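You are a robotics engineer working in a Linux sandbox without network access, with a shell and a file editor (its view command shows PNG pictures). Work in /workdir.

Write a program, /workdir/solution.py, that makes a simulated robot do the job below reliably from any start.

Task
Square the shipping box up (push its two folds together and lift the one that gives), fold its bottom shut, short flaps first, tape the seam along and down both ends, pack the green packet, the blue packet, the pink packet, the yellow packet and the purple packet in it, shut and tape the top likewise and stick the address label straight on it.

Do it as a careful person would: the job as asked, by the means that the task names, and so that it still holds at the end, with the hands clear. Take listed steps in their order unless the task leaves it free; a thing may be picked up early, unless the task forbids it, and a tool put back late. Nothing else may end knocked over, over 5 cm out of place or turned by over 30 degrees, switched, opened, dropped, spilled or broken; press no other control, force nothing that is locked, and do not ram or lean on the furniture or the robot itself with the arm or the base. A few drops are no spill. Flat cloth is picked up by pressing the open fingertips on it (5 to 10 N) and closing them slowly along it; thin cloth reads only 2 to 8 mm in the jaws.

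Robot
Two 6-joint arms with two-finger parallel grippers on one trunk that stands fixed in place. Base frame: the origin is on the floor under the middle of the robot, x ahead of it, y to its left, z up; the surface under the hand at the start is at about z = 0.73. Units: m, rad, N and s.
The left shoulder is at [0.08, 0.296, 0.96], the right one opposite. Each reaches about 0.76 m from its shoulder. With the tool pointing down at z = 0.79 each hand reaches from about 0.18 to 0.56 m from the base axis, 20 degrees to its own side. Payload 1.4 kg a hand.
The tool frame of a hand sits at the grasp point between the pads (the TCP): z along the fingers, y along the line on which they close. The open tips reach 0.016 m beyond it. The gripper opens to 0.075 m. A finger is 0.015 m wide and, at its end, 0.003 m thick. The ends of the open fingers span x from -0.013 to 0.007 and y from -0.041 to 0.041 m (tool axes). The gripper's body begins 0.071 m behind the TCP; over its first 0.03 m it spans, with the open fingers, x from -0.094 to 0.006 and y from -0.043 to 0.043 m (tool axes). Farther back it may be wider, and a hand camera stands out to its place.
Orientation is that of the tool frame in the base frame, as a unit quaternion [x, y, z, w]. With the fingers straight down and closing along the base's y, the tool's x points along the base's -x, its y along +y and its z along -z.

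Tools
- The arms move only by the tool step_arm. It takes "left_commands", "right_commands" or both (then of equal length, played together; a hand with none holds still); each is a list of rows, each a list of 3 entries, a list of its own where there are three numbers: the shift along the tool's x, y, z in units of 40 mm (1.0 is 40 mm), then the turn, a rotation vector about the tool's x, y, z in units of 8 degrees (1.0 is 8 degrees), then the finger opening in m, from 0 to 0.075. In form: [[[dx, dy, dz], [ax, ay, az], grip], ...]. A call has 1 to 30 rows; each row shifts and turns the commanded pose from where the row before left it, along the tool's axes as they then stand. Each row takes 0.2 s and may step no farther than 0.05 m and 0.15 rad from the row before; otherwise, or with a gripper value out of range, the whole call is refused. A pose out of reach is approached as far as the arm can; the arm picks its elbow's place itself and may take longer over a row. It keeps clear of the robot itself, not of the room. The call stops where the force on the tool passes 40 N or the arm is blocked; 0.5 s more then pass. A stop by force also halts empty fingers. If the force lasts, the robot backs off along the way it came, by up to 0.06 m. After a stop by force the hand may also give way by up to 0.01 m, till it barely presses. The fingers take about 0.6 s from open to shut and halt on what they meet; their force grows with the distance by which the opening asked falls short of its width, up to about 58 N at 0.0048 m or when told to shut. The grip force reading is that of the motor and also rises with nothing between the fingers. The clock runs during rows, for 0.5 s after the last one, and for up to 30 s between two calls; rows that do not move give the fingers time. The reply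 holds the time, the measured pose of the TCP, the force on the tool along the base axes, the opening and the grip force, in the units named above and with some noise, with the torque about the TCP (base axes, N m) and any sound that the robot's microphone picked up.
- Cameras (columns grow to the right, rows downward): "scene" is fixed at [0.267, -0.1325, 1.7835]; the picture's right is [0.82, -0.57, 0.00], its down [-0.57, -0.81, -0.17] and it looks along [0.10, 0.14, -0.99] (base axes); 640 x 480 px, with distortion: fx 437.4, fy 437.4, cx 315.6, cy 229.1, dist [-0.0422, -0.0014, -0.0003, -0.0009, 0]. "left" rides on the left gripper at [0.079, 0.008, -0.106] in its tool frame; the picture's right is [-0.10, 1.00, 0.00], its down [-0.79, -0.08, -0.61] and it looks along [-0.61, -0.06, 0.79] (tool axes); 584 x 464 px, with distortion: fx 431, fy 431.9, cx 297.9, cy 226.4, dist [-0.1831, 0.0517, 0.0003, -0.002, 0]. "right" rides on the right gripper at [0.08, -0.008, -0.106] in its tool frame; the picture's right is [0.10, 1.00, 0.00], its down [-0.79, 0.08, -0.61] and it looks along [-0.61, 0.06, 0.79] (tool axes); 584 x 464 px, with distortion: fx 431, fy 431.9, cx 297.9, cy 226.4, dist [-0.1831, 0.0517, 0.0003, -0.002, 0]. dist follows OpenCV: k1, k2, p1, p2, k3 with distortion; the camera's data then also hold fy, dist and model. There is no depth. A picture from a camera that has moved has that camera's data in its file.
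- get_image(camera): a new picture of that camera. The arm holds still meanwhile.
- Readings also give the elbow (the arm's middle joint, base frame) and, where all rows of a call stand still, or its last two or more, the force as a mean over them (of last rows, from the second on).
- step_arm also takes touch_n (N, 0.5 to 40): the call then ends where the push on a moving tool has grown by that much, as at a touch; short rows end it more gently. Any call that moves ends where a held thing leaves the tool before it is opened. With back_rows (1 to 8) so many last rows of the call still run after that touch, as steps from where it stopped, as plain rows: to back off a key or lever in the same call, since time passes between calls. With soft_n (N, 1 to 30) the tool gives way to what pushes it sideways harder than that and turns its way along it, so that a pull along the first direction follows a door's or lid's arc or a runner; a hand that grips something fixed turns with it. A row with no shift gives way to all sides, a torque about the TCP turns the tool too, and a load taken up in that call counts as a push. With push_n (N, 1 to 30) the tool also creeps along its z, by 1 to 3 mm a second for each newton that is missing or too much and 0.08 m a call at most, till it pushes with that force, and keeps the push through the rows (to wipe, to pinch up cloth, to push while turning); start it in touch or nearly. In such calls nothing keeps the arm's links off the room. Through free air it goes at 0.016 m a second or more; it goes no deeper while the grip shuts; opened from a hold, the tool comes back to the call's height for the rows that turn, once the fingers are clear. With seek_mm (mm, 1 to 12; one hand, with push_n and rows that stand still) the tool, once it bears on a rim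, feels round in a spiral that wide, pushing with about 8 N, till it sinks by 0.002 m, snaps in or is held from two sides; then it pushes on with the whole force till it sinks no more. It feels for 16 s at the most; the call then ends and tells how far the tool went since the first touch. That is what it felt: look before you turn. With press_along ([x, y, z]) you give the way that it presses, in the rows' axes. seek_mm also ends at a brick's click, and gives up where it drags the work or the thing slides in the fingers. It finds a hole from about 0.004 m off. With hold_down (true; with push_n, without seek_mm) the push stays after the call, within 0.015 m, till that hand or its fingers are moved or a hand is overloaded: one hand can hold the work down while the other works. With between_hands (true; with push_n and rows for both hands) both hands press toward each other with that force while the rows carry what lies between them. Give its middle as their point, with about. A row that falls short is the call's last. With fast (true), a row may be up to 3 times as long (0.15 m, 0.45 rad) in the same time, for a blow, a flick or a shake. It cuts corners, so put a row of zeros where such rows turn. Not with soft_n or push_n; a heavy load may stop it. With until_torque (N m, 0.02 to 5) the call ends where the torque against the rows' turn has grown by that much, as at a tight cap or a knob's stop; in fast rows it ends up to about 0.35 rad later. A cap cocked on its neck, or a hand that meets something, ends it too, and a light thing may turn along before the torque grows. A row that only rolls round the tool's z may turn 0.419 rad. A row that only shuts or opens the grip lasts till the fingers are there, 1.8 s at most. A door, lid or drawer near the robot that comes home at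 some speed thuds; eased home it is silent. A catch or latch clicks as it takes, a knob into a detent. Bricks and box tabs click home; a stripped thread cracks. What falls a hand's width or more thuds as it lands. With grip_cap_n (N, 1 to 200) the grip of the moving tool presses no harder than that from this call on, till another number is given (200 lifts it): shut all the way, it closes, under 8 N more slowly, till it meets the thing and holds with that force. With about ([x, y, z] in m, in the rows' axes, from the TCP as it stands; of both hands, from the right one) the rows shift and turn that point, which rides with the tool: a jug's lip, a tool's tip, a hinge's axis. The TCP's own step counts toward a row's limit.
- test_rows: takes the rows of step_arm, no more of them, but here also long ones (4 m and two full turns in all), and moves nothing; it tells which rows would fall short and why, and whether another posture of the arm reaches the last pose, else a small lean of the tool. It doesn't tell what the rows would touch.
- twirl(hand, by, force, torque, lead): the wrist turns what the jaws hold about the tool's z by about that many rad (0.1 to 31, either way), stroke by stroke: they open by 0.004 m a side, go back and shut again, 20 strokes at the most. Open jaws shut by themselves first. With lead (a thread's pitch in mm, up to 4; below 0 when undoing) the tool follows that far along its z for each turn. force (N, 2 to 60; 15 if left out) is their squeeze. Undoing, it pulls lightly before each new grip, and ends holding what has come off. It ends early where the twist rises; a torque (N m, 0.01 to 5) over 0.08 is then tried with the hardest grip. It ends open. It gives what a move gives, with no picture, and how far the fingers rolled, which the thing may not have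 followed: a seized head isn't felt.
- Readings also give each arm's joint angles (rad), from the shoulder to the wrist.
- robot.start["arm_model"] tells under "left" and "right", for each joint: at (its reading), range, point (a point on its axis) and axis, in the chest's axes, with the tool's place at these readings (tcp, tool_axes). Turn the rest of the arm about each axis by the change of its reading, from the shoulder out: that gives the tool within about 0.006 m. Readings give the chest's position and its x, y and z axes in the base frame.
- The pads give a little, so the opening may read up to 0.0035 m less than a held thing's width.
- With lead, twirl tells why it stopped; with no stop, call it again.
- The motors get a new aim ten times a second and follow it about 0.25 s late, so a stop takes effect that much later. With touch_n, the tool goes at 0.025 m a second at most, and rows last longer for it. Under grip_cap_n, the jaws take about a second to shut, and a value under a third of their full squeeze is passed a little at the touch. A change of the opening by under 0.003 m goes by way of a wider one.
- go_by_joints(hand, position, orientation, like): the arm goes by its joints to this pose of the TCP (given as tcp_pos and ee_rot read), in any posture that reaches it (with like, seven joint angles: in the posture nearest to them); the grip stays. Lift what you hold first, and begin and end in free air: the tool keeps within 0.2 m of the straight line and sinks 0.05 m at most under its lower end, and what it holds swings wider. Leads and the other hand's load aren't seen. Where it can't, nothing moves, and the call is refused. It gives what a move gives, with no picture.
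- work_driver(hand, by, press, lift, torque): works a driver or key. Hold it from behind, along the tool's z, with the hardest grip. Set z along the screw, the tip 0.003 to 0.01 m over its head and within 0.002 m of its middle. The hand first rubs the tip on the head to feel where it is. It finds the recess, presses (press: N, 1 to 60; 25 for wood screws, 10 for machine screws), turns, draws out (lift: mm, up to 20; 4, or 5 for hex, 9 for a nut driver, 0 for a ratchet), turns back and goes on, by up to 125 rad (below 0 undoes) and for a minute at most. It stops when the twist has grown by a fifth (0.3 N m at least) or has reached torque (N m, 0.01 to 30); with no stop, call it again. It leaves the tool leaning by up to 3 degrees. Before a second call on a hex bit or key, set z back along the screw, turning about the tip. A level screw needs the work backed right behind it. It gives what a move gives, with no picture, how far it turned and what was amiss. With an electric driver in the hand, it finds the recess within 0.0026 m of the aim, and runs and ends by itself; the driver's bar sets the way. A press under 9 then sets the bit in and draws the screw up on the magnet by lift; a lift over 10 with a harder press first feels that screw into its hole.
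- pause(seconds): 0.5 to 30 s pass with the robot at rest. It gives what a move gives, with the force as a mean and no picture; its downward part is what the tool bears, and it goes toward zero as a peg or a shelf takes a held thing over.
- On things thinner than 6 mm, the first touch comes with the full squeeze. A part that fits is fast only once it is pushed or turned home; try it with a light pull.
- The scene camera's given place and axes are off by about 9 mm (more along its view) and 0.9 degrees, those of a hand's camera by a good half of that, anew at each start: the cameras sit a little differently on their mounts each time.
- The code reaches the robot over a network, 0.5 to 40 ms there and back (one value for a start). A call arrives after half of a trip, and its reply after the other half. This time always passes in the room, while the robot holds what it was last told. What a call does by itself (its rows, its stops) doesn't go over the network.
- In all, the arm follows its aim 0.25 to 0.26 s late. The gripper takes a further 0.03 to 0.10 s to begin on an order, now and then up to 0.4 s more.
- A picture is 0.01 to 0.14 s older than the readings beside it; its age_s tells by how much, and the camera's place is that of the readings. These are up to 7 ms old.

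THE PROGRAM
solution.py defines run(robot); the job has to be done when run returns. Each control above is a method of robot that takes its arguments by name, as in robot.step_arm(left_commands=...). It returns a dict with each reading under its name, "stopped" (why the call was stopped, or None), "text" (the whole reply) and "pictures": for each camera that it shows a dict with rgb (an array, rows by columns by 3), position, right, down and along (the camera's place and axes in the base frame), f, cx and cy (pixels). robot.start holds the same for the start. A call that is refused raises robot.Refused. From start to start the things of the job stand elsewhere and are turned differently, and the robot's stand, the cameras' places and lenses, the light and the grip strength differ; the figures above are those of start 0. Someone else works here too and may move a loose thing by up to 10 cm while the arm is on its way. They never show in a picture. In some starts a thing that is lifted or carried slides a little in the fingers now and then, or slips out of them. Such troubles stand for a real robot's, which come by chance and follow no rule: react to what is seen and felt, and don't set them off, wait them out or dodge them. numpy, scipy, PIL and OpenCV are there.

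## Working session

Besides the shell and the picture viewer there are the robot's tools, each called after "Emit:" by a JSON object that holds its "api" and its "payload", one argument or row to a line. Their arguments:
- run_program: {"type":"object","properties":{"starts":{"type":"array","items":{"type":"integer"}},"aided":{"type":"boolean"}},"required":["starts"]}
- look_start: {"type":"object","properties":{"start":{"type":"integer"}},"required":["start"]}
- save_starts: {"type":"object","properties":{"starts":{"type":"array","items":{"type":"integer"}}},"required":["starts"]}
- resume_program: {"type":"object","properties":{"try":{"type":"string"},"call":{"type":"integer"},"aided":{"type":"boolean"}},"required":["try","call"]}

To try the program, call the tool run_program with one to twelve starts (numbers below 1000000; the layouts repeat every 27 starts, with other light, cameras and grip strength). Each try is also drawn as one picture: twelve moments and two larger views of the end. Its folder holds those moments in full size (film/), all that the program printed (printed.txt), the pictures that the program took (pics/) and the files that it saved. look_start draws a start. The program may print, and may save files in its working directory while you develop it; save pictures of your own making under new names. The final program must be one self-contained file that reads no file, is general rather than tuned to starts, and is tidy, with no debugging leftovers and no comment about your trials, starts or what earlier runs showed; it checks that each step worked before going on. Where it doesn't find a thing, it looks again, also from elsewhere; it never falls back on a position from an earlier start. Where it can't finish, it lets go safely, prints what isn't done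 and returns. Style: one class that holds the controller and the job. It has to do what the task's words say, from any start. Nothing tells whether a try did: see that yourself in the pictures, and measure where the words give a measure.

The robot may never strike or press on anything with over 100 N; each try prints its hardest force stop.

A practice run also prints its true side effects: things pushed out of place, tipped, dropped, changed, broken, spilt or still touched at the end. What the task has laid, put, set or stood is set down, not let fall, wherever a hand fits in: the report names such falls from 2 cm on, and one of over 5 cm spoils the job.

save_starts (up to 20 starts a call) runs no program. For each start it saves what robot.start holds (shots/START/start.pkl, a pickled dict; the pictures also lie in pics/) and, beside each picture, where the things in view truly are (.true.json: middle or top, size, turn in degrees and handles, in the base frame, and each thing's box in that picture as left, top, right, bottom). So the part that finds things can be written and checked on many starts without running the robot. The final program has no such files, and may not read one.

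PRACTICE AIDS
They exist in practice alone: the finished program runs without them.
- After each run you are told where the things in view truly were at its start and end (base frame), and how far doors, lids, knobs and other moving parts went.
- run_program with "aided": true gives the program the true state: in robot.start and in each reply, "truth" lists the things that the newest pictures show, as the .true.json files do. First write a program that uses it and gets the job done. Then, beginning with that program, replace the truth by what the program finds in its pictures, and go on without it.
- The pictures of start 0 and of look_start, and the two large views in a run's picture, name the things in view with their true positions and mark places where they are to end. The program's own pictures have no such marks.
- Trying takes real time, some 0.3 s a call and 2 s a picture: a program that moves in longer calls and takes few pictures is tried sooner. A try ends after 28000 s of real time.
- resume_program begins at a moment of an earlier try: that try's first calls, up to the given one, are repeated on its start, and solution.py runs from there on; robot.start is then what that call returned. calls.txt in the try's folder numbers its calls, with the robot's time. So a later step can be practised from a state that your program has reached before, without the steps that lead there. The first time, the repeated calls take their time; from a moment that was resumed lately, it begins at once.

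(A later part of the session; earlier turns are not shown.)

```bash
cd /workdir && wc -l src/* dev/*.py && cat src/00_head* src/10_arm* src/20_move*
```

```text
   179 src/00_head.py
   111 src/10_arm.py
   129 src/20_move.py
   223 src/25_room.py
   190 src/30_calib.py
   144 src/35_see.py
    61 src/40_box.py
   142 src/42_find.py
   122 src/45_square.py
   128 src/50_turn.py
   112 src/55_flaps.py
   103 src/60_gun.py
    83 src/65_tape.py
   140 src/70_pack.py
    71 src/75_label.py
    54 src/80_job.py
    60 dev/ba.py
    42 dev/ba2.py
    93 dev/core.py
    44 dev/dry.py
     3 dev/e1.py
    11 dev/e10.py
    26 dev/e11.py
    31 dev/e12.py
    45 dev/e13.py
    39 dev/e14.py
    32 dev/e15.py
    36 dev/e16.py
    18 dev/e17.py
    11 dev/e18.py
    16 dev/e19.py
    23 dev/e2.py
    15 dev/e20.py
    33 dev/e21.py
    13 dev/e3.py
    13 dev/e30.py
    37 dev/e4.py
     8 dev/e5.py
    18 dev/e6.py
    19 dev/e7.py
     9 dev/e8.py
     4 dev/e9.py
    19 dev/e_cal.py
    45 dev/fitk.py
   156 dev/harness.py
   155 dev/harness_old.py
    45 dev/kin.py
   121 dev/lib.py
    16 dev/mk.py
    14 dev/mkcal.py
    13 dev/mkworlds.py
    17 dev/mont.py
    27 dev/plot.py
     9 dev/t_a.py
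    44 dev/t_anchor.py
    23 dev/t_b.py
    16 dev/t_c.py
    25 dev/t_cal.py
    27 dev/t_fit2.py
    17 dev/t_fric.py
     9 dev/t_g.py
    18 dev/t_label.py
    27 dev/t_pack.py
    21 dev/t_pick.py
    28 dev/t_place.py
    33 dev/t_poses.py
     7 dev/t_short.py
    29 dev/t_tape.py
    15 dev/t_tape2.py
    16 dev/tours.py
  3683 total
"""Square up, tape, pack, close and label a shipping box with two soft six-joint arms."""
from collections import namedtuple
from contextlib import contextmanager, suppress
from functools import lru_cache, partial

import cv2
import numpy as np
from scipy.spatial.distance import cdist
from scipy.spatial.transform import Rotation

HANDS = ("left", "right")
SIDE = {"left": 1.0, "right": -1.0}
OTHER = {"left": "right", "right": "left"}
JOINTS = [0, 1, 3, 4, 5, 6]
X, Y, Z = np.eye(3)
CORNERS = np.array([(u, v, w) for u in (-1, 1) for v in (-1, 1) for w in (-1, 1)], float)
OPEN = 0.075
TABLE = 0.73
ARM_ROOT, SHOULDER = np.array([0.06, 0.3, 0.0]), 0.02  # the left arm's upright axis from the chest; the shoulder from it
LINKS = np.array([[0.0, 0.0, 0.264], [-0.06, 0.0, 0.245], [0.0, 0.0, 0.074]])  # of an arm that points straight up
WRIST_TO_TCP = np.array([0.044, 0.0, 0.1662])
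FINGER = np.array([(0.012, -0.0045, 0.02), (0.012, 0.0105, 0.02), (-0.02, -0.0045, 0.02), (0.012, 0.0245, -0.06),
                   (-0.07, -0.0045, -0.07), (0.012, -0.0045, -0.07), (-0.07, 0.0525, -0.07)])  # a hull round a shut finger
STIFFNESS = np.array([80.0, 80.0, 80.0, 10.0, 10.0, 10.0])  # N m per rad
MOST_STRAIN = 0.5  # rad by which the aim may be turned beyond the hand
MOST_LAG = 0.08  # how far the aim may stay beyond the hand before the arm counts as blocked
FRICTION = np.array([0.005, 0.012, 0.0125, 0.009, 0.008, 0.007])  # rad by which a joint trails its aim

# Postures (joint readings, the same for both arms): out of the way, and a tour that shows every joint's offset.
PARK = np.array([-0.45, -0.5, 1.9, 1.1, 1.57, 0.0])
TOUR = np.array([[0.0, -0.5, 1.9, 1.2, 1.5, -1.7], [0.7, -0.1, 2.4, 0.1, 2.2, -1.7], [0.9, 0.7, 1.2, 1.1, 2.3, -1.8],
                 [0.7, 0.7, 1.1, 0.9, 1.4, -1.3], [-0.1, 0.7, 1.4, 1.2, 0.8, -0.1], [0.4, 0.0, 2.3, 0.0, 0.8, 1.8],
                 [-0.1, 0.5, 1.4, 1.4, 0.8, 1.8], [0.9, 0.5, 1.1, 1.3, 1.8, 1.6], [0.3, 0.0, 1.7, 1.3, 1.5, 0.3]])

# A waypoint: the TCP, the tool's axes, the opening (None keeps it) and the force (and torque) to push with.
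Way = namedtuple("Way", "place rot opening push", defaults=(None, (0.0, 0.0, 0.0)))

# The outcome of a search: how roomy the best route is, the route, its joint readings and its parameters.
Choice = namedtuple("Choice", "score route path values")

# The outcome of a look: whether the thing was recognised, how well, what share of it is in sight, and its pose.
Sighting = namedtuple("Sighting", "sure merit seen pose")

# The box. Its axes run along the seam, from the front wall to the back wall, and from the bottom to the top.
# Walls are in the order left, right, front, back; flaps[0] are the bottom's angles (0 open, 90 shut), flaps[1] the top's.
Box = namedtuple("Box", "centre rot skew flaps")
LENGTH, WIDTH, CARD, FLAP = 0.24, 0.17, 0.0035, 0.086
END = LENGTH / 2 + CARD
SHORT, LONG = (0, 1), (2, 3)
HALF_HEIGHT = np.array([0.047, 0.047, 0.0505, 0.0505])
REACH = (0.066, 0.066, 0.071, 0.071)  # how far from its crease a flap is pushed
OVERFOLD = 144  # the angle at which the short flaps are held, so that they spring back to shut
SPREAD = 0.055  # the opening with which one hand holds both long flaps
CREASE = ([0, 16, 60, 100, 150], [0, 1.9, 2.1, 1.7, 1.1])  # a flap's angle, and its moment in N m per m of crease
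SQUEEZE = 7.0  # with which both hands hold the box to roll it
ROLLING, LIFTS = np.r_[0, 0, np.linspace(0, 1, 7), 1, 1], np.r_[0, 0, [0.03] * 7, 0, 0]  # the stages of a roll
FLOOR = TABLE + 2 * CARD

PACKETS = {"green": (0.08, 0.05, 0.032), "blue": (0.082, 0.052, 0.03), "pink": (0.068, 0.044, 0.024),
           "yellow": (0.075, 0.046, 0.028), "purple": (0.074, 0.05, 0.024)}
# The short flaps stay shut only if they are bent far down inside, so the packets lie in two layers across the box's middle.
# A slot is a place along the seam, across it and above the floor, and a turn from the seam.
SLOTS = {"green": (0.0, 0.008, 0.0, 0), "blue": (0.0, -0.055, 0.0, 0), "pink": (0.0, 0.002, 0.0, 0),
         "yellow": (0.0, 0.041, 0.032, 90), "purple": (0.0, -0.041, 0.03, 90)}
BITE = 0.014  # how far below a packet's top the fingertips go

LABEL = np.array([0.114, 0.076])
PINCH = 0.015  # how much of the label's end the fingers take

# The tape gun lying on its side: x to its nose, z up, from the middle of its outline.
ROLLER, ROLLER_RADIUS = np.array([0.139, -0.051, 0.0]), 0.012
ROLL, ROLL_RADIUS = np.array([0.035, 0.008, 0.0]), 0.054
HANDLE = np.array([-0.055, -0.0175, -0.019])  # where the fingertips go
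BACKWARD_LEAN = 8.0
TAILS = (0.055, 0.047)  # how far the bottom's tape and the top's go down the end walls
WALL_PRESS, TOP_PRESS = 4.7, 6.0  # enough to stick the tape, too little to twist the gun in the jaws
LAST_TILT, CUT_TILT = -52.0, -28.0  # on the far wall the blade stands clear at the first and bites at the second
GUN_MASS, GUN_BALANCE, GUN_HEIGHT = 0.47, np.array([-0.01, -0.005, 0.0]), 0.029

# The palest colours that count fully, as the logarithms of red and of blue over green, against the table's grey.
HUES = {"green": (-0.24, -0.19), "blue": (-0.15, 0.13), "pink": (0.16, 0.057), "yellow": (0.05, -0.36), "purple": (0.06, 0.11),
        "box": (0.11, -0.19), "gun": (0.5, -0.075)}
CELL = 0.003  # of a plan: a picture as it falls on a level plane, rows along x and columns along y
PLAN_X, PLAN_Y = np.arange(0.05, 0.95, CELL), np.arange(-0.45, 0.85, CELL)

# Solid things are blocks: a centre, axes and half sizes. A loose thing has them in its own frame, whose origin
# is so high, and is known by the outline of its coloured parts.
UPRIGHT = np.eye(3)
FIXED = [(np.array([0.5, 0.0, TABLE - 0.5]), UPRIGHT, np.array([2.0, 2.0, 0.5])),
         (np.array([0.055, 0.0, 0.85]), UPRIGHT, np.array([0.115, 0.41, 0.04]))]
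HEIGHTS = {name: TABLE + size[2] / 2 for name, size in PACKETS.items()} | {"gun": TABLE + GUN_HEIGHT, "label": TABLE + 0.075}
SOLIDS = {name: [(np.zeros(3), UPRIGHT, np.array(size) / 2)] for name, size in PACKETS.items()} | {
    "label": [((0.026, 0.0, -0.0375), UPRIGHT, (0.059, 0.06, 0.0375)), ((-0.028, 0.0, 0.0), UPRIGHT, (0.029, 0.038, 0.001))],
    "gun": [((-0.093, -0.017, 0.0), UPRIGHT, (0.062, 0.012, 0.016)), (ROLL, UPRIGHT, (ROLL_RADIUS, ROLL_RADIUS, GUN_HEIGHT)),
            ((0.115, -0.03, 0.0), UPRIGHT, (0.038, 0.033, GUN_HEIGHT))]}
OUTLINES = SOLIDS | {
    "label": [(np.zeros(3), UPRIGHT, (*LABEL / 2, 0.0003))],
    "gun": [((-0.09, -0.0175, 0.0), UPRIGHT, (0.063, 0.009, 0.015))] + [
        (ROLL + Z * (GUN_HEIGHT - 0.002), Rotation.from_euler("z", yaw, degrees=True).as_matrix(), (0.0365, 0.0065, 0.001))
        for yaw in range(0, 180, 20)]}
BERTH = 0.016  # the room that moving parts want around them
TRIES = 5  # of each step of the job


class Setback(Exception):
    """A step can't be done as things stand."""


class OutOfReach(Setback):
    """The robot has ended a move short of its goal without touching anything."""


def unit(v):
    v = np.asarray(v, float)
    return v / np.sqrt(v @ v)


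def turn(vector):
    """Rotation matrix of a rotation vector."""
    return cv2.Rodrigues(np.asarray(vector, float))[0]


def spun(axis, angles):
    """Rotation matrices about the x, y or z axis (0, 1, 2)."""
    out, i, k = np.zeros(np.shape(angles) + (3, 3)), (axis + 1) % 3, (axis + 2) % 3
    cos, sin = np.cos(angles), np.sin(angles)
    out[..., axis, axis], out[..., i, i], out[..., k, k], out[..., k, i], out[..., i, k] = 1, cos, cos, sin, -sin
    return out


def about(axis, degrees):
    return turn(unit(axis) * np.radians(degrees))


def turn_of(matrix):
    """Rotation vector of a rotation matrix."""
    return Rotation.from_matrix(matrix).as_rotvec()


def axes(z, y):
    """Tool axes with the fingers along z, closing as nearly as possible along y."""
    z = unit(z)
    y = unit(y - z * np.dot(y, z))
    return np.array([cross(y, z), y, z]).T


def leaning(forward, leftward, spin=0.0):
    """Tool axes with the fingers down, leaning toward +x and +y and spun about the vertical by so many degrees."""
    return axes([np.tan(np.radians(forward)), np.tan(np.radians(leftward)), -1], about(Z, spin) @ Y)


def heading(v):
    return np.degrees(np.arctan2(v[1], v[0]))


def touch(point, rot, opening=None, push=(0.0, 0.0, 0.0)):
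    """The waypoint that brings the fingertips to a point."""
    return Way(point - rot[:, 2] * 0.015, rot, opening, np.array(push, float))


def skew(v):
    out = np.zeros(v.shape[:-1] + (3, 3))
    out[..., 2, 1], out[..., 0, 2], out[..., 1, 0] = v[..., 0], v[..., 1], v[..., 2]
    return out - np.swapaxes(out, -1, -2)


def cross(a, b):
    return a[..., [1, 2, 0]] * b[..., [2, 0, 1]] - a[..., [2, 0, 1]] * b[..., [1, 2, 0]]


def stack(blocks):
    return tuple(np.array(part) for part in zip(*blocks))


def placed(blocks, centre, rot):
    """Blocks that are given in a thing's own frame, in the base frame."""
    return [(centre + rot @ middle, rot @ own, np.array(half)) for middle, own, half in blocks]


class BoxPacker:
    """Controller and job. Poses are true poses in a frame level with the table; joints are as the motors read them."""

    def __init__(self, robot):
        self.robot = robot
        self.state = robot.start
        self.base = (np.array(self.state["chest axes"]).T, np.array(self.state["chest position"]))
        self.low, self.high = np.array(self.state["arm_model"]["left"]["range"])[JOINTS].T
        self.low[2] = 0.4  # short of the straight elbow
        self.offset = {hand: np.zeros(6) for hand in HANDS}
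        self.aim = {hand: self.joints(hand) for hand in HANDS}
        self.goal = dict(self.aim)
        self.lead = {hand: np.zeros(6) for hand in HANDS}
        self.push = {hand: np.zeros(6) for hand in HANDS}
        self.grip = dict.fromkeys(HANDS, OPEN)
        self.adrift = set()  # arms whose aim is known only roughly
        self.sounds = []
        self.holding = dict.fromkeys(HANDS)  # the name of what a hand carries, its mass and centre, and balls on it
        self.load = dict.fromkeys(HANDS)
        self.cargo = {hand: np.zeros((0, 5)) for hand in HANDS}
        self.way_back = self.gun_hold = self.gun_home = None
        self.fixed, self.edge = list(FIXED), None
        self.box, self.maybe = None, []  # the state in which the box is expected, and others in which it may be
        self.springy = False  # whether only a hand keeps the long flaps shut
        self.things, self.packed, self.lost = {}, {}, set()  # poses on the table and in the box, and names without one
        self.random = np.random.default_rng(0)
        self.mount, self.lens, self.grey = {}, {}, {}
        for name, picture in self.state["pictures"].items():
            place = np.array(picture["position"])
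            rot = Rotation.from_matrix(np.column_stack([picture[k] for k in ("right", "down", "along")])).as_matrix()
            if name in HANDS:
                tcp, tool = self.forward(name, self.joints(name))[:2]
                place, rot = tool.T @ (place - tcp), tool.T @ rot
            self.mount[name] = (place, rot)
            self.lens[name] = (np.array([[picture["f"], 0, picture["cx"]], [0, picture["fy"], picture["cy"]], [0, 0, 1]]),
                               np.array(picture["dist"], float))

    # ---------------------------------------------------------------- kinematics (for one posture or a stack)

    def forward(self, hand, q):
        """TCP, tool axes, and a point and the direction of each joint's axis."""
        side, (chest, origin) = SIDE[hand], self.base
        plane = chest @ spun(2, -side * q[..., 0])
        links = plane[..., None, :, :] @ spun(1, np.cumsum(q[..., 1:4], -1))
        tool = links[..., 2, :, :] @ spun(0, side * (np.pi / 2 - q[..., 4])) @ spun(2, -side * q[..., 5])
        points, spins = np.zeros(q.shape + (3,)), np.empty(q.shape + (3,))
        points[..., 0, :] = origin + chest @ (ARM_ROOT * [1, side, 1])
        points[..., 1, :] = plane[..., 0] * SHOULDER
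        points[..., 2:5, :] = (links @ LINKS[:, :, None])[..., 0]
        points = np.cumsum(points, -2)
        spins[..., 0, :], spins[..., 1:4, :] = -side * chest[:, 2], plane[..., None, :, 1]
        spins[..., 4, :], spins[..., 5, :] = -side * links[..., 2, :, 0], -side * tool[..., 2]
        return points[..., 5, :] + tool @ WRIST_TO_TCP, tool, points, spins

    def sag(self, hand, q):
        """How far the links lie from the motors' readings under their own weight and the load."""
        tcp, rot, points, spins = self.forward(hand, q)
        mass, centre = self.load[hand] or (0.0, np.zeros(3))
        masses = np.array([0.0, 1.3, 0.9, 0.45, 0.35, 0.75 + mass])
        last = tcp + rot @ (0.75 * np.array([-0.035, 0, -0.095]) + mass * centre) / masses[5]
        centres = np.concatenate([(points[..., :5, :] + points[..., 1:, :]) / 2, last[..., None, :]], -2)
        beyond = np.triu(np.ones((6, 6))) * masses
        lever = beyond @ centres - beyond.sum(1)[:, None] * points
        torque = 9.81 * (spins[..., 1] * lever[..., 0] - spins[..., 0] * lever[..., 1]) * [0, 1, 1, 1, 1, 1]
        return np.radians(torque * [0, 0.04, 0.04, 0.25, 0.25, 0.25] + 0.15 * np.tanh(torque / 0.05))

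    def true_joints(self, hand, q):
        return q + self.offset[hand] + self.sag(hand, q)

    def pose_at(self, hand, q):
        return self.forward(hand, self.true_joints(hand, q))[:2]

    def joints(self, hand):
        return np.array(self.state[hand + "_joint angles"])[JOINTS]

    def pose(self, hand):
        """Where the hand truly is."""
        return self.pose_at(hand, self.joints(hand))

    def target(self, hand):
        """Where the hand was last sent."""
        return self.pose_at(hand, self.goal[hand])

    def inverse(self, hand, place, rot):
        """Elbow-up joint readings for a pose; they leave their range the more, the farther it is out of reach."""
        side, (chest, origin) = SIDE[hand], self.base
        wrist = (place - rot @ WRIST_TO_TCP - origin) @ chest - ARM_ROOT * [1, side, 1]
        yaw = np.arctan2(wrist[..., 1], wrist[..., 0])
        tool = spun(2, -yaw) @ chest.T @ rot
        pitch = np.arctan2(-tool[..., 2, 2], tool[..., 0, 2]) + np.pi / 2
        out = np.hypot(wrist[..., 0], wrist[..., 1]) - SHOULDER - LINKS[2, 2] * np.sin(pitch)
        up = wrist[..., 2] - LINKS[2, 2] * np.cos(pitch)
        upper, fore = np.linalg.norm(LINKS[:2], axis=1)
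        stretch = (out ** 2 + up ** 2 - upper ** 2 - fore ** 2) / (2 * upper * fore)
        bend = np.arccos(np.clip(stretch, -1, 1)) - np.maximum(stretch - 1, 0)
        shoulder = np.arctan2(out, up) - np.arctan2(fore * np.sin(bend), upper + fore * np.cos(bend))
        elbow = bend - np.arctan2(LINKS[1, 0], LINKS[1, 2])
        q = np.stack([-side * yaw, shoulder, elbow, pitch - shoulder - elbow, np.arccos(np.clip(-side * tool[..., 1, 2], -1, 1)),
                      -side * np.arctan2(tool[..., 1, 0], tool[..., 1, 1])], -1)
        return q - self.offset[hand] - self.sag(hand, q)

    def slack(self, q):
        """How far the joints are from the nearest end of their range."""
        return np.minimum(q - self.low, self.high - q).min()

    def posture(self, hand, place, rot):
        q = self.inverse(hand, place, rot)
        if self.slack(q) < 0.03:
            raise Setback("a pose is out of the %s arm's reach" % hand)
        return q

    # ---------------------------------------------------------------- motion

    def wrench_map(self, hand, q):
        """Joint torques per force and torque at the TCP, and the wrench that bears the hand's load."""
        tcp, rot, points, spins = self.forward(hand, q + self.offset[hand])
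        mass, centre = self.load[hand] or (0.0, np.zeros(3))
        weight = 9.81 * mass * Z
        return np.hstack([cross(spins, tcp - points), spins]), np.r_[weight, cross(rot @ centre, weight)]

    def effort(self, hand, arm=np.zeros(3)):
        """The force with which the hand pushes, so far from the TCP, from how far its joints trail their aim."""
        q = self.joints(hand)
        jac, load = self.wrench_map(hand, q)
        torque = STIFFNESS * (self.aim[hand] - q - 0.7 * self.lead[hand]) - jac @ load
        trust = 1 / (STIFFNESS * FRICTION)
        return np.linalg.lstsq((jac[:, :3] + jac[:, 3:] @ skew(arm)) * trust[:, None], torque * trust, rcond=None)[0]

    def bear_down(self, hand, way, force):
        """The waypoint with the fingertips pressing down with a force, or with as much of it as the arm can keep up."""
        jac = self.wrench_map(hand, self.inverse(hand, *way[:2]))[0][:, :3]
        push = -Z * min(force, MOST_LAG / np.linalg.norm(jac.T @ (jac[:, 2] / STIFFNESS)))
        return way._replace(push=np.r_[push, cross(way.rot[:, 2] * 0.015, push)])

    def send(self, tracks, **options):
        """Play tracks (hand -> a row each of joints, opening and push)."""
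        count = max(len(track) for track in tracks.values())
        for first in range(0, count, 30):
            commands = {}
            for hand, track in tracks.items():
                place, rot = self.forward(hand, self.aim[hand])[:2]
                rows = []
                for i in range(first, min(count, first + 30)):
                    q, self.grip[hand], self.push[hand] = track[min(i, len(track) - 1)]
                    self.lead[hand] = np.clip(self.lead[hand] + 4 * (q - self.goal[hand]), -FRICTION, FRICTION)
                    jac, load = self.wrench_map(hand, q)
                    strain = jac @ (self.push[hand] + load) / STIFFNESS
                    strain *= min(1.0, MOST_STRAIN / (np.linalg.norm(jac[:, 3:].T @ strain) + 1e-9))
                    aim = np.clip(q + self.lead[hand] + strain, self.low + 0.02, self.high - 0.02)
                    while True:
                        new_place, new_rot = self.forward(hand, aim)[:2]
                        shift, twist = rot.T @ (new_place - place), turn_of(rot.T @ new_rot)
                        if np.linalg.norm(shift) < 0.049 and np.linalg.norm(twist) < 0.148:
                            break
                        aim = aim + 0.15 * (self.aim[hand] - aim)
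                    self.goal[hand], self.aim[hand] = q, aim
                    rows.append([(shift / 0.04).tolist(), (np.degrees(twist) / 8).tolist(), float(self.grip[hand])])
                    place, rot = new_place, new_rot
                commands[hand + "_commands"] = rows
            self.state = self.robot.step_arm(**commands, **options)
            self.sounds += (self.state.get("heard") or "").replace(",", " ").split()
            if self.state["stopped"] or "out of reach" in self.state["text"]:
                for hand in tracks:
                    self.goal[hand], self.aim[hand] = self.joints(hand), self.joints(hand)
                    self.lead[hand], self.push[hand] = np.zeros(6), np.zeros(6)
                self.adrift |= set(tracks)
                raise Setback(self.state["stopped"]) if self.state["stopped"] else OutOfReach("a pose is out of reach")

    def resync(self):
        """After a stop the robot's aim is known only roughly. In free air, set it anew."""
        for hand in sorted(self.adrift):
            place, rot = self.forward(hand, self.aim[hand])[:2]
            back = np.array(self.state["chest axes"]).T @ self.base[0].T
            place = self.state["chest position"] + back @ (place - self.base[1])
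            try:
                self.state = self.robot.go_by_joints(hand=hand, position=place.tolist(),
                                                     orientation=Rotation.from_matrix(back @ rot).as_quat().tolist(),
                                                     like=self.state[hand + "_joint angles"])
                self.adrift.discard(hand)
            except self.robot.Refused:
                pass

    @staticmethod
    def rows_between(a, b, speed):
        """How many rows it takes from one pose to another."""
        return max(np.linalg.norm(b[0] - a[0]) / min(0.042, speed * 0.2),
                   np.linalg.norm(turn_of(a[1].T @ b[1])) / min(0.13, speed * 0.8 + 0.03))

    def swing(self, speed=0.2, **paths):
        """Go through joint readings, or lists of them, on straight lines in joint space."""
        self.resync()
        tracks = {}
        for hand, path in paths.items():
            here, rows = self.goal[hand], []
            for there in np.reshape(path, (-1, 6)):
                shares = np.linspace(0, 1, 13)
                poses = [self.forward(hand, here + (there - here) * share) for share in shares]
                clock = np.cumsum([0] + [self.rows_between(a, b, speed) + 1e-6 for a, b in zip(poses, poses[1:])])
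                rows += [here + (there - here) * np.interp(t, clock, shares) for t in np.linspace(0, clock[-1], int(clock[-1]) + 2)[1:]]
                rows.append(there)
                here = there
            tracks[hand] = [(q, self.grip[hand], np.zeros(6)) for q in rows[:-1]]
        self.send(tracks)

    def move(self, speed=0.1, wait=0, options=None, **routes):
        """Move one hand or both on straight lines through a waypoint or a list of them."""
        routes = {hand: route if isinstance(route, list) else [route] for hand, route in routes.items()}
        here = {hand: Way(*self.target(hand), self.grip[hand], self.push[hand]) for hand in routes}
        tracks = {hand: [] for hand in routes}
        for k in range(max(len(route) for route in routes.values())):
            there, count = {}, 1
            for hand, route in routes.items():
                way = Way(*route[min(k, len(route) - 1)])
                there[hand] = way._replace(opening=here[hand].opening if way.opening is None else way.opening,
                                           push=np.r_[way.push, np.zeros(3)][:6])
                count = max(count, self.rows_between(here[hand], way, speed),
                            np.linalg.norm((there[hand].push - here[hand].push)[:3]) / (1 + 10 * speed))
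            for hand in routes:
                a, b = here[hand], there[hand]
                twist = turn_of(a.rot.T @ b.rot)
                tracks[hand] += [(self.posture(hand, a.place + (b.place - a.place) * share, a.rot @ turn(twist * share)),
                                  b.opening, a.push + (b.push - a.push) * share)
                                 for share in np.linspace(0, 1, int(np.ceil(count)) + 1)[1:]]
            here = there
        self.send({hand: track + track[-1:] * wait for hand, track in tracks.items()}, **(options or {}))

    def fingers(self, wait=3, options=None, **openings):
        self.send({hand: [(self.goal[hand], opening, self.push[hand])] * wait for hand, opening in openings.items()},
                  **(options or {}))

    def move_both(self, speed, steps):
        self.move(speed, **{hand: [step[hand] for step in steps] for hand in HANDS})

    def tips(self, hand):
        place, rot = self.pose(hand)
        return place + rot[:, 2] * 0.015

    def let_go(self, hand):
        """Note that a hand carries nothing any more."""
        self.holding[hand], self.load[hand], self.cargo[hand] = None, None, np.zeros((0, 5))
```

```bash
cd /workdir && cat src/25_room*
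```

```text
    # ---------------------------------------------------------------- clearance

    @staticmethod
    @lru_cache(maxsize=None)
    def hand_shape(opening):
        """Balls on a gripper and its camera, in the tool frame: x, y, z, radius and the room that each wants at work."""
        points = []
        for z in (0.015, 0.005, -0.005, -0.02, -0.04, -0.055):
            back = np.interp(-z, [-0.015, 0, 0.02, 0.04, 0.055], [0.006, 0.019, 0.038, 0.06, 0.092])
            thick = np.interp(-z, [-0.015, 0, 0.02, 0.04, 0.055], [0.002, 0.005, 0.012, 0.022, 0.028])
            points += [(x, s * (opening / 2 + y), z) for x in np.linspace(0.005, -back, 2 + int(back / 0.025))
                       for s in (1, -1) for y in (0, thick)]
        wide = max(0.047, opening / 2 + 0.028)
        points += [(x, y, z) for x in np.linspace(0.006, -0.094, 5) for y in np.linspace(-wide, wide, 5) for z in (-0.064, -0.09)]
        points += [(x, y, z) for x in (0.06, 0.08, 0.1) for y in (-0.025, 0, 0.025) for z in (-0.1, -0.122, -0.145)]
        balls = [(*point, 0.0) for point in points] + [(x, 0, -0.125, 0.01) for x in (0.0, 0.02, 0.04)]
        balls = np.array(balls + [(-0.045, 0, z, 0.032) for z in (-0.11, -0.13, -0.15, -0.17, -0.2)])
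        return np.c_[balls, np.minimum(BERTH, 0.17 * (0.008 - balls[:, 2]))]

    def body(self, hand, q, opening=None):
        """The balls of an arm, its gripper and its cargo in the base frame."""
        tcp, rot, points, spins = self.forward(hand, q + self.offset[hand])
        balls = np.vstack([self.hand_shape(round(self.grip[hand] if opening is None else opening, 3)), self.cargo[hand]])
        balls[:, :3] = tcp + balls[:, :3] @ rot.T
        shares, fore = np.linspace(0, 1, 7)[:, None], points[3] - points[2]
        knee = points[2] + 0.057 * fore - 0.231 * cross(spins[2], fore)
        links = np.vstack([points[1] + (points[2] - points[1]) * shares[3:], knee + (points[3] - knee) * shares, points[4],
                           (points[2] + knee) / 2 + spins[2] * [[0.025], [-0.025]]])
        motor = points[[4, 4, 3]] + SIDE[hand] * spins[4] * [[0.035], [0.07], [0.045]]
        return np.vstack([balls, np.c_[links, np.full((len(links), 2), [0.04, BERTH])], np.c_[motor, np.full((3, 2), [0.033, BERTH])]])

    def solids(self, box=None, but=()):
        """Everything solid; the box may be given in another state."""
        box, but = box or self.box, [*but, *self.holding.values()]
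        found = self.fixed + [block for name, pose in self.things.items() if name not in but for block in placed(SOLIDS[name], *pose)]
        if "box" not in but and box:
            found += self.panels(box) + [block for name, (centre, rot) in self.packed.items() if name not in but
                                         for block in placed(SOLIDS[name], box.centre + box.rot @ centre, box.rot @ rot)]
        return found

    def blocks(self, box=None, but=()):
        return stack(self.solids(box, but))

    @staticmethod
    def gaps(points, blocks):
        """Signed distance of each point from the nearest block."""
        centres, rots, halves = blocks
        beyond = np.abs((points - centres[:, None]) @ rots) - halves[:, None]
        return (np.sqrt((np.maximum(beyond, 0) ** 2).sum(-1)) + np.minimum(beyond.max(-1), 0)).min(0)

    def room(self, balls, blocks, other=None, at_work=True):
        """The least share of its wanted room that any ball has from blocks, and from the other arm's balls."""
        want = balls[:, 4] if at_work else np.full(len(balls), BERTH)
        share = ((self.gaps(balls[:, :3], blocks) - balls[:, 3])[want > 0] / want[want > 0]).min()
        apart = np.inf if other is None else ((cdist(balls[:, :3], other[:, :3]) - other[:, 3]).min(1) - balls[:, 3]).min()
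        return np.array([share, apart / (2 * BERTH)])

    def rate(self, hand, route, scenes, others=None, floor=-np.inf):
        """How much room a route leaves, to things and to the joints' ends; the route and its joint readings."""
        path = self.inverse(hand, np.array([way.place for way in route]), np.array([way.rot for way in route]))
        score = min(1.5, self.slack(path) / 0.12)
        for k in self.random.permutation(len(route)):
            if score <= floor:
                break
            score = min(score, *self.room(self.body(hand, path[k], route[k].opening), scenes[k], others and others[k]))
        return score, route, path

    def clearance(self, blocks, but):
        """The share of their wanted room that blocks on the table have from the things around them."""
        return self.gaps(self.edge_points(blocks, 0.025)[0], stack(self.solids(but=but)[1:])).min() / BERTH

    def box_room(self, states, but=()):
        """The share of its wanted room that the box has in the last of some states; on the way it may keep the room it has."""
        shares = [min(self.clearance(self.panels(box), ["box", *but]), (box.centre[0] - self.edge - 0.05) / BERTH) for box in states]
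        return min(shares[-1], min(shares) + max(0.5, 1.1 - shares[0]))

    def best_of(self, judge, low, high, first=None, tries=300, enough=1.0, cost=0.0):
        """Search between low and high for the values that a judge rates highest. It may give up on values below a floor.

        Each value may have a cost per unit by which it differs from the first guess.
        """
        low, high = np.array(low, float), np.array(high, float)
        first = (low + high) / 2 if first is None else np.clip(first, low, high)
        best = []
        for i in range(tries):
            if i == 0:
                guess = first
            elif i < tries / 4:
                guess = self.random.uniform(low, high)
            else:
                parent = best[self.random.integers(len(best) if i < 0.75 * tries else 1)].values
                guess = np.clip(parent + (high - low) * self.random.normal(0, 0.15 - 0.13 * i / tries, len(low)), low, high)
            price = np.sum(cost * np.abs(guess - first))
            floor = best[4].score + price if i > 4 else -np.inf
            if floor < enough:
                score, route, path = judge(floor, *guess)
                best = sorted(best + [Choice(min(score, enough) - price, route, path, guess)], key=lambda choice: -choice.score)[:5]
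            if best[0].score >= enough:
                break
        return best[0]

    def choose(self, hand, make, low, high, scenes=None, others=None, **search):
        """The roomiest route that make() builds from values between low and high."""
        scenes = scenes or [self.blocks()] * 20
        return self.best_of(lambda floor, *values: self.rate(hand, make(*values), scenes, others, floor), low, high, **search)

    def find_spot(self, room, plan, low, high, first):
        """Values for a place of the box that has room and suits the arms: the score, the values and the routes that plan() finds."""
        best, cost = (-np.inf, None, None), 0.5 / np.subtract(high, low)
        for count in range(10):
            wish = first + (self.random.uniform(low, high) - first) * min(1.0, count / 4)
            values = self.best_of(lambda floor, *values: (room(*values), None, None), low, high, wish, 80, cost=cost).values
            if room(*values) > best[0]:
                choices = plan(*values)
                score = min(room(*values), *(choice.score for choice in choices.values()))
                best = max(best, (score, values, choices), key=lambda found: found[0])
            if best[0] > 0.85 - 0.03 * count:
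                break
        return best

    @contextmanager
    def supposing(self, box, with_gun=False):
        """For planning: take the box to be in some state, and the gun to be in the left hand."""
        kept = self.box, self.gun_hold, dict(self.holding), dict(self.load), dict(self.cargo)
        self.box = box
        if with_gun:
            self.hold_gun(*self.gun_grasp(BACKWARD_LEAN, True))
        try:
            yield
        finally:
            self.box, self.gun_hold, self.holding, self.load, self.cargo = kept

    def find_way(self, hand, goal, openings, apart):
        """Joint readings that lead to a goal round whatever is in the way, keeping so much room from the other arm."""
        scene, other = self.blocks(), self.body(OTHER[hand], self.goal[OTHER[hand]])
        reach = np.array([1.0, 1.0, 0.9, 0.6, 0.5, 0.3])

        def room(q):
            return np.min([self.room(self.body(hand, q, gap), scene, other, False) for gap in openings], 0) / [1.5, apart]

        def nearby(q, spread):
            return np.clip(q + self.random.normal(0, spread, 6) / reach, self.low + 0.1, self.high - 0.1)

        def back_out(q):
            branch = [q]
            while room(branch[-1]).min() < 1 and len(branch) < 12:
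                branch.append(max([branch[-1]] + [nearby(branch[-1], 0.012) for _ in range(25)], key=lambda q: np.minimum(room(q), 1.1).sum()))
            return branch

        trees = [[back_out(q)] for q in (self.goal[hand], goal)]
        marks = np.array(trees[0][0] + trees[1][0])
        tight = np.array([room(q) for q in marks]) - 0.1

        def free(a, b):
            count = int(np.linalg.norm((b - a) * reach) / 0.03) + 1
            for share in self.random.permutation(count) + 1:
                q = a + (b - a) * share / count
                if (room(q) < np.minimum(1, (tight + 3.3 * np.linalg.norm((marks - q) * reach, axis=1)[:, None]).min(0))).any():
                    return False
            return True

        def length(path):
            return np.linalg.norm(np.diff(path, axis=0) * reach, axis=1).sum()

        path = trees[0][0] + trees[1][0][::-1] if free(trees[0][0][-1], trees[1][0][-1]) else None
        for i in range(3000):
            if path:
                break
            grown, far = trees[i % 2], trees[1 - i % 2]
            centre = grown[self.random.integers(len(grown))][-1] if i % 3 else (grown[0][-1] + far[0][-1]) / 2
            q = nearby(centre, self.random.uniform(0.03, 0.4))
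            branch = min(grown, key=lambda branch: length([branch[-1], q]))
            if free(branch[-1], q):
                grown.append(branch + [q])
                meet = min(far, key=lambda branch: length([branch[-1], q]))
                if free(q, meet[-1]):
                    path = (grown[-1] + meet[::-1])[::1 if i % 2 == 0 else -1]
        if not path:
            raise Setback("no free way for the %s arm" % hand)
        for i in range(30 + 5 * len(path)):
            if len(path) == 2:
                break
            k = self.random.integers(1, len(path) - 1)
            between = path[k - 1] + (path[k + 1] - path[k - 1]) * self.random.uniform()
            moved = path[k] + (between - path[k]) * self.random.uniform(0.1, 0.7) * (self.random.uniform(size=6) < 0.6)
            if free(path[k - 1], path[k + 1]):
                del path[k]
            elif length([path[k - 1], moved, path[k + 1]]) < length(path[k - 1:k + 2]) and free(path[k - 1], moved) \
                    and free(moved, path[k + 1]):
                path[k] = moved
        return path[1:]

    def travel(self, hand, goal, opening=None, speed=0.2):
        """Go to joint readings through free air. If the robot finds the way too near its other arm, take a wider one."""
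        opening = self.grip[hand] if opening is None else opening
        if np.abs(goal - self.goal[hand]).max() < 1e-3 and opening == self.grip[hand]:
            return
        for apart in (1.8, 2.6, 3.4):
            path = self.find_way(hand, goal, {self.grip[hand], opening}, apart)
            self.grip[hand] = opening
            try:
                return self.swing(speed, **{hand: path})
            except OutOfReach:
                continue
        raise Setback("the %s arm can't get there" % hand)

    def approach(self, name, **choices):
        """Bring one hand or both to the starts of their routes, and see that the thing they go for is still there."""
        self.check(min(choice.score for choice in choices.values()) > 0, "there is no room to get at the " + name)
        hand, choice = next(iter(choices.items()))
        other, path = self.body(OTHER[hand], self.goal[OTHER[hand]]), choice.path[:1 if len(choices) > 1 else None]
        if not self.push[OTHER[hand]].any() and min(self.room(self.body(hand, q), stack(FIXED), other)[1] for q in path) < 2.5:
            self.travel(OTHER[hand], PARK)
        for hand, choice in choices.items():
            self.travel(hand, choice.path[0], choice.route[0].opening)
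        self.confirm(name, hand)

    @staticmethod
    def check(condition, trouble):
        if not condition:
            raise Setback(trouble)
```

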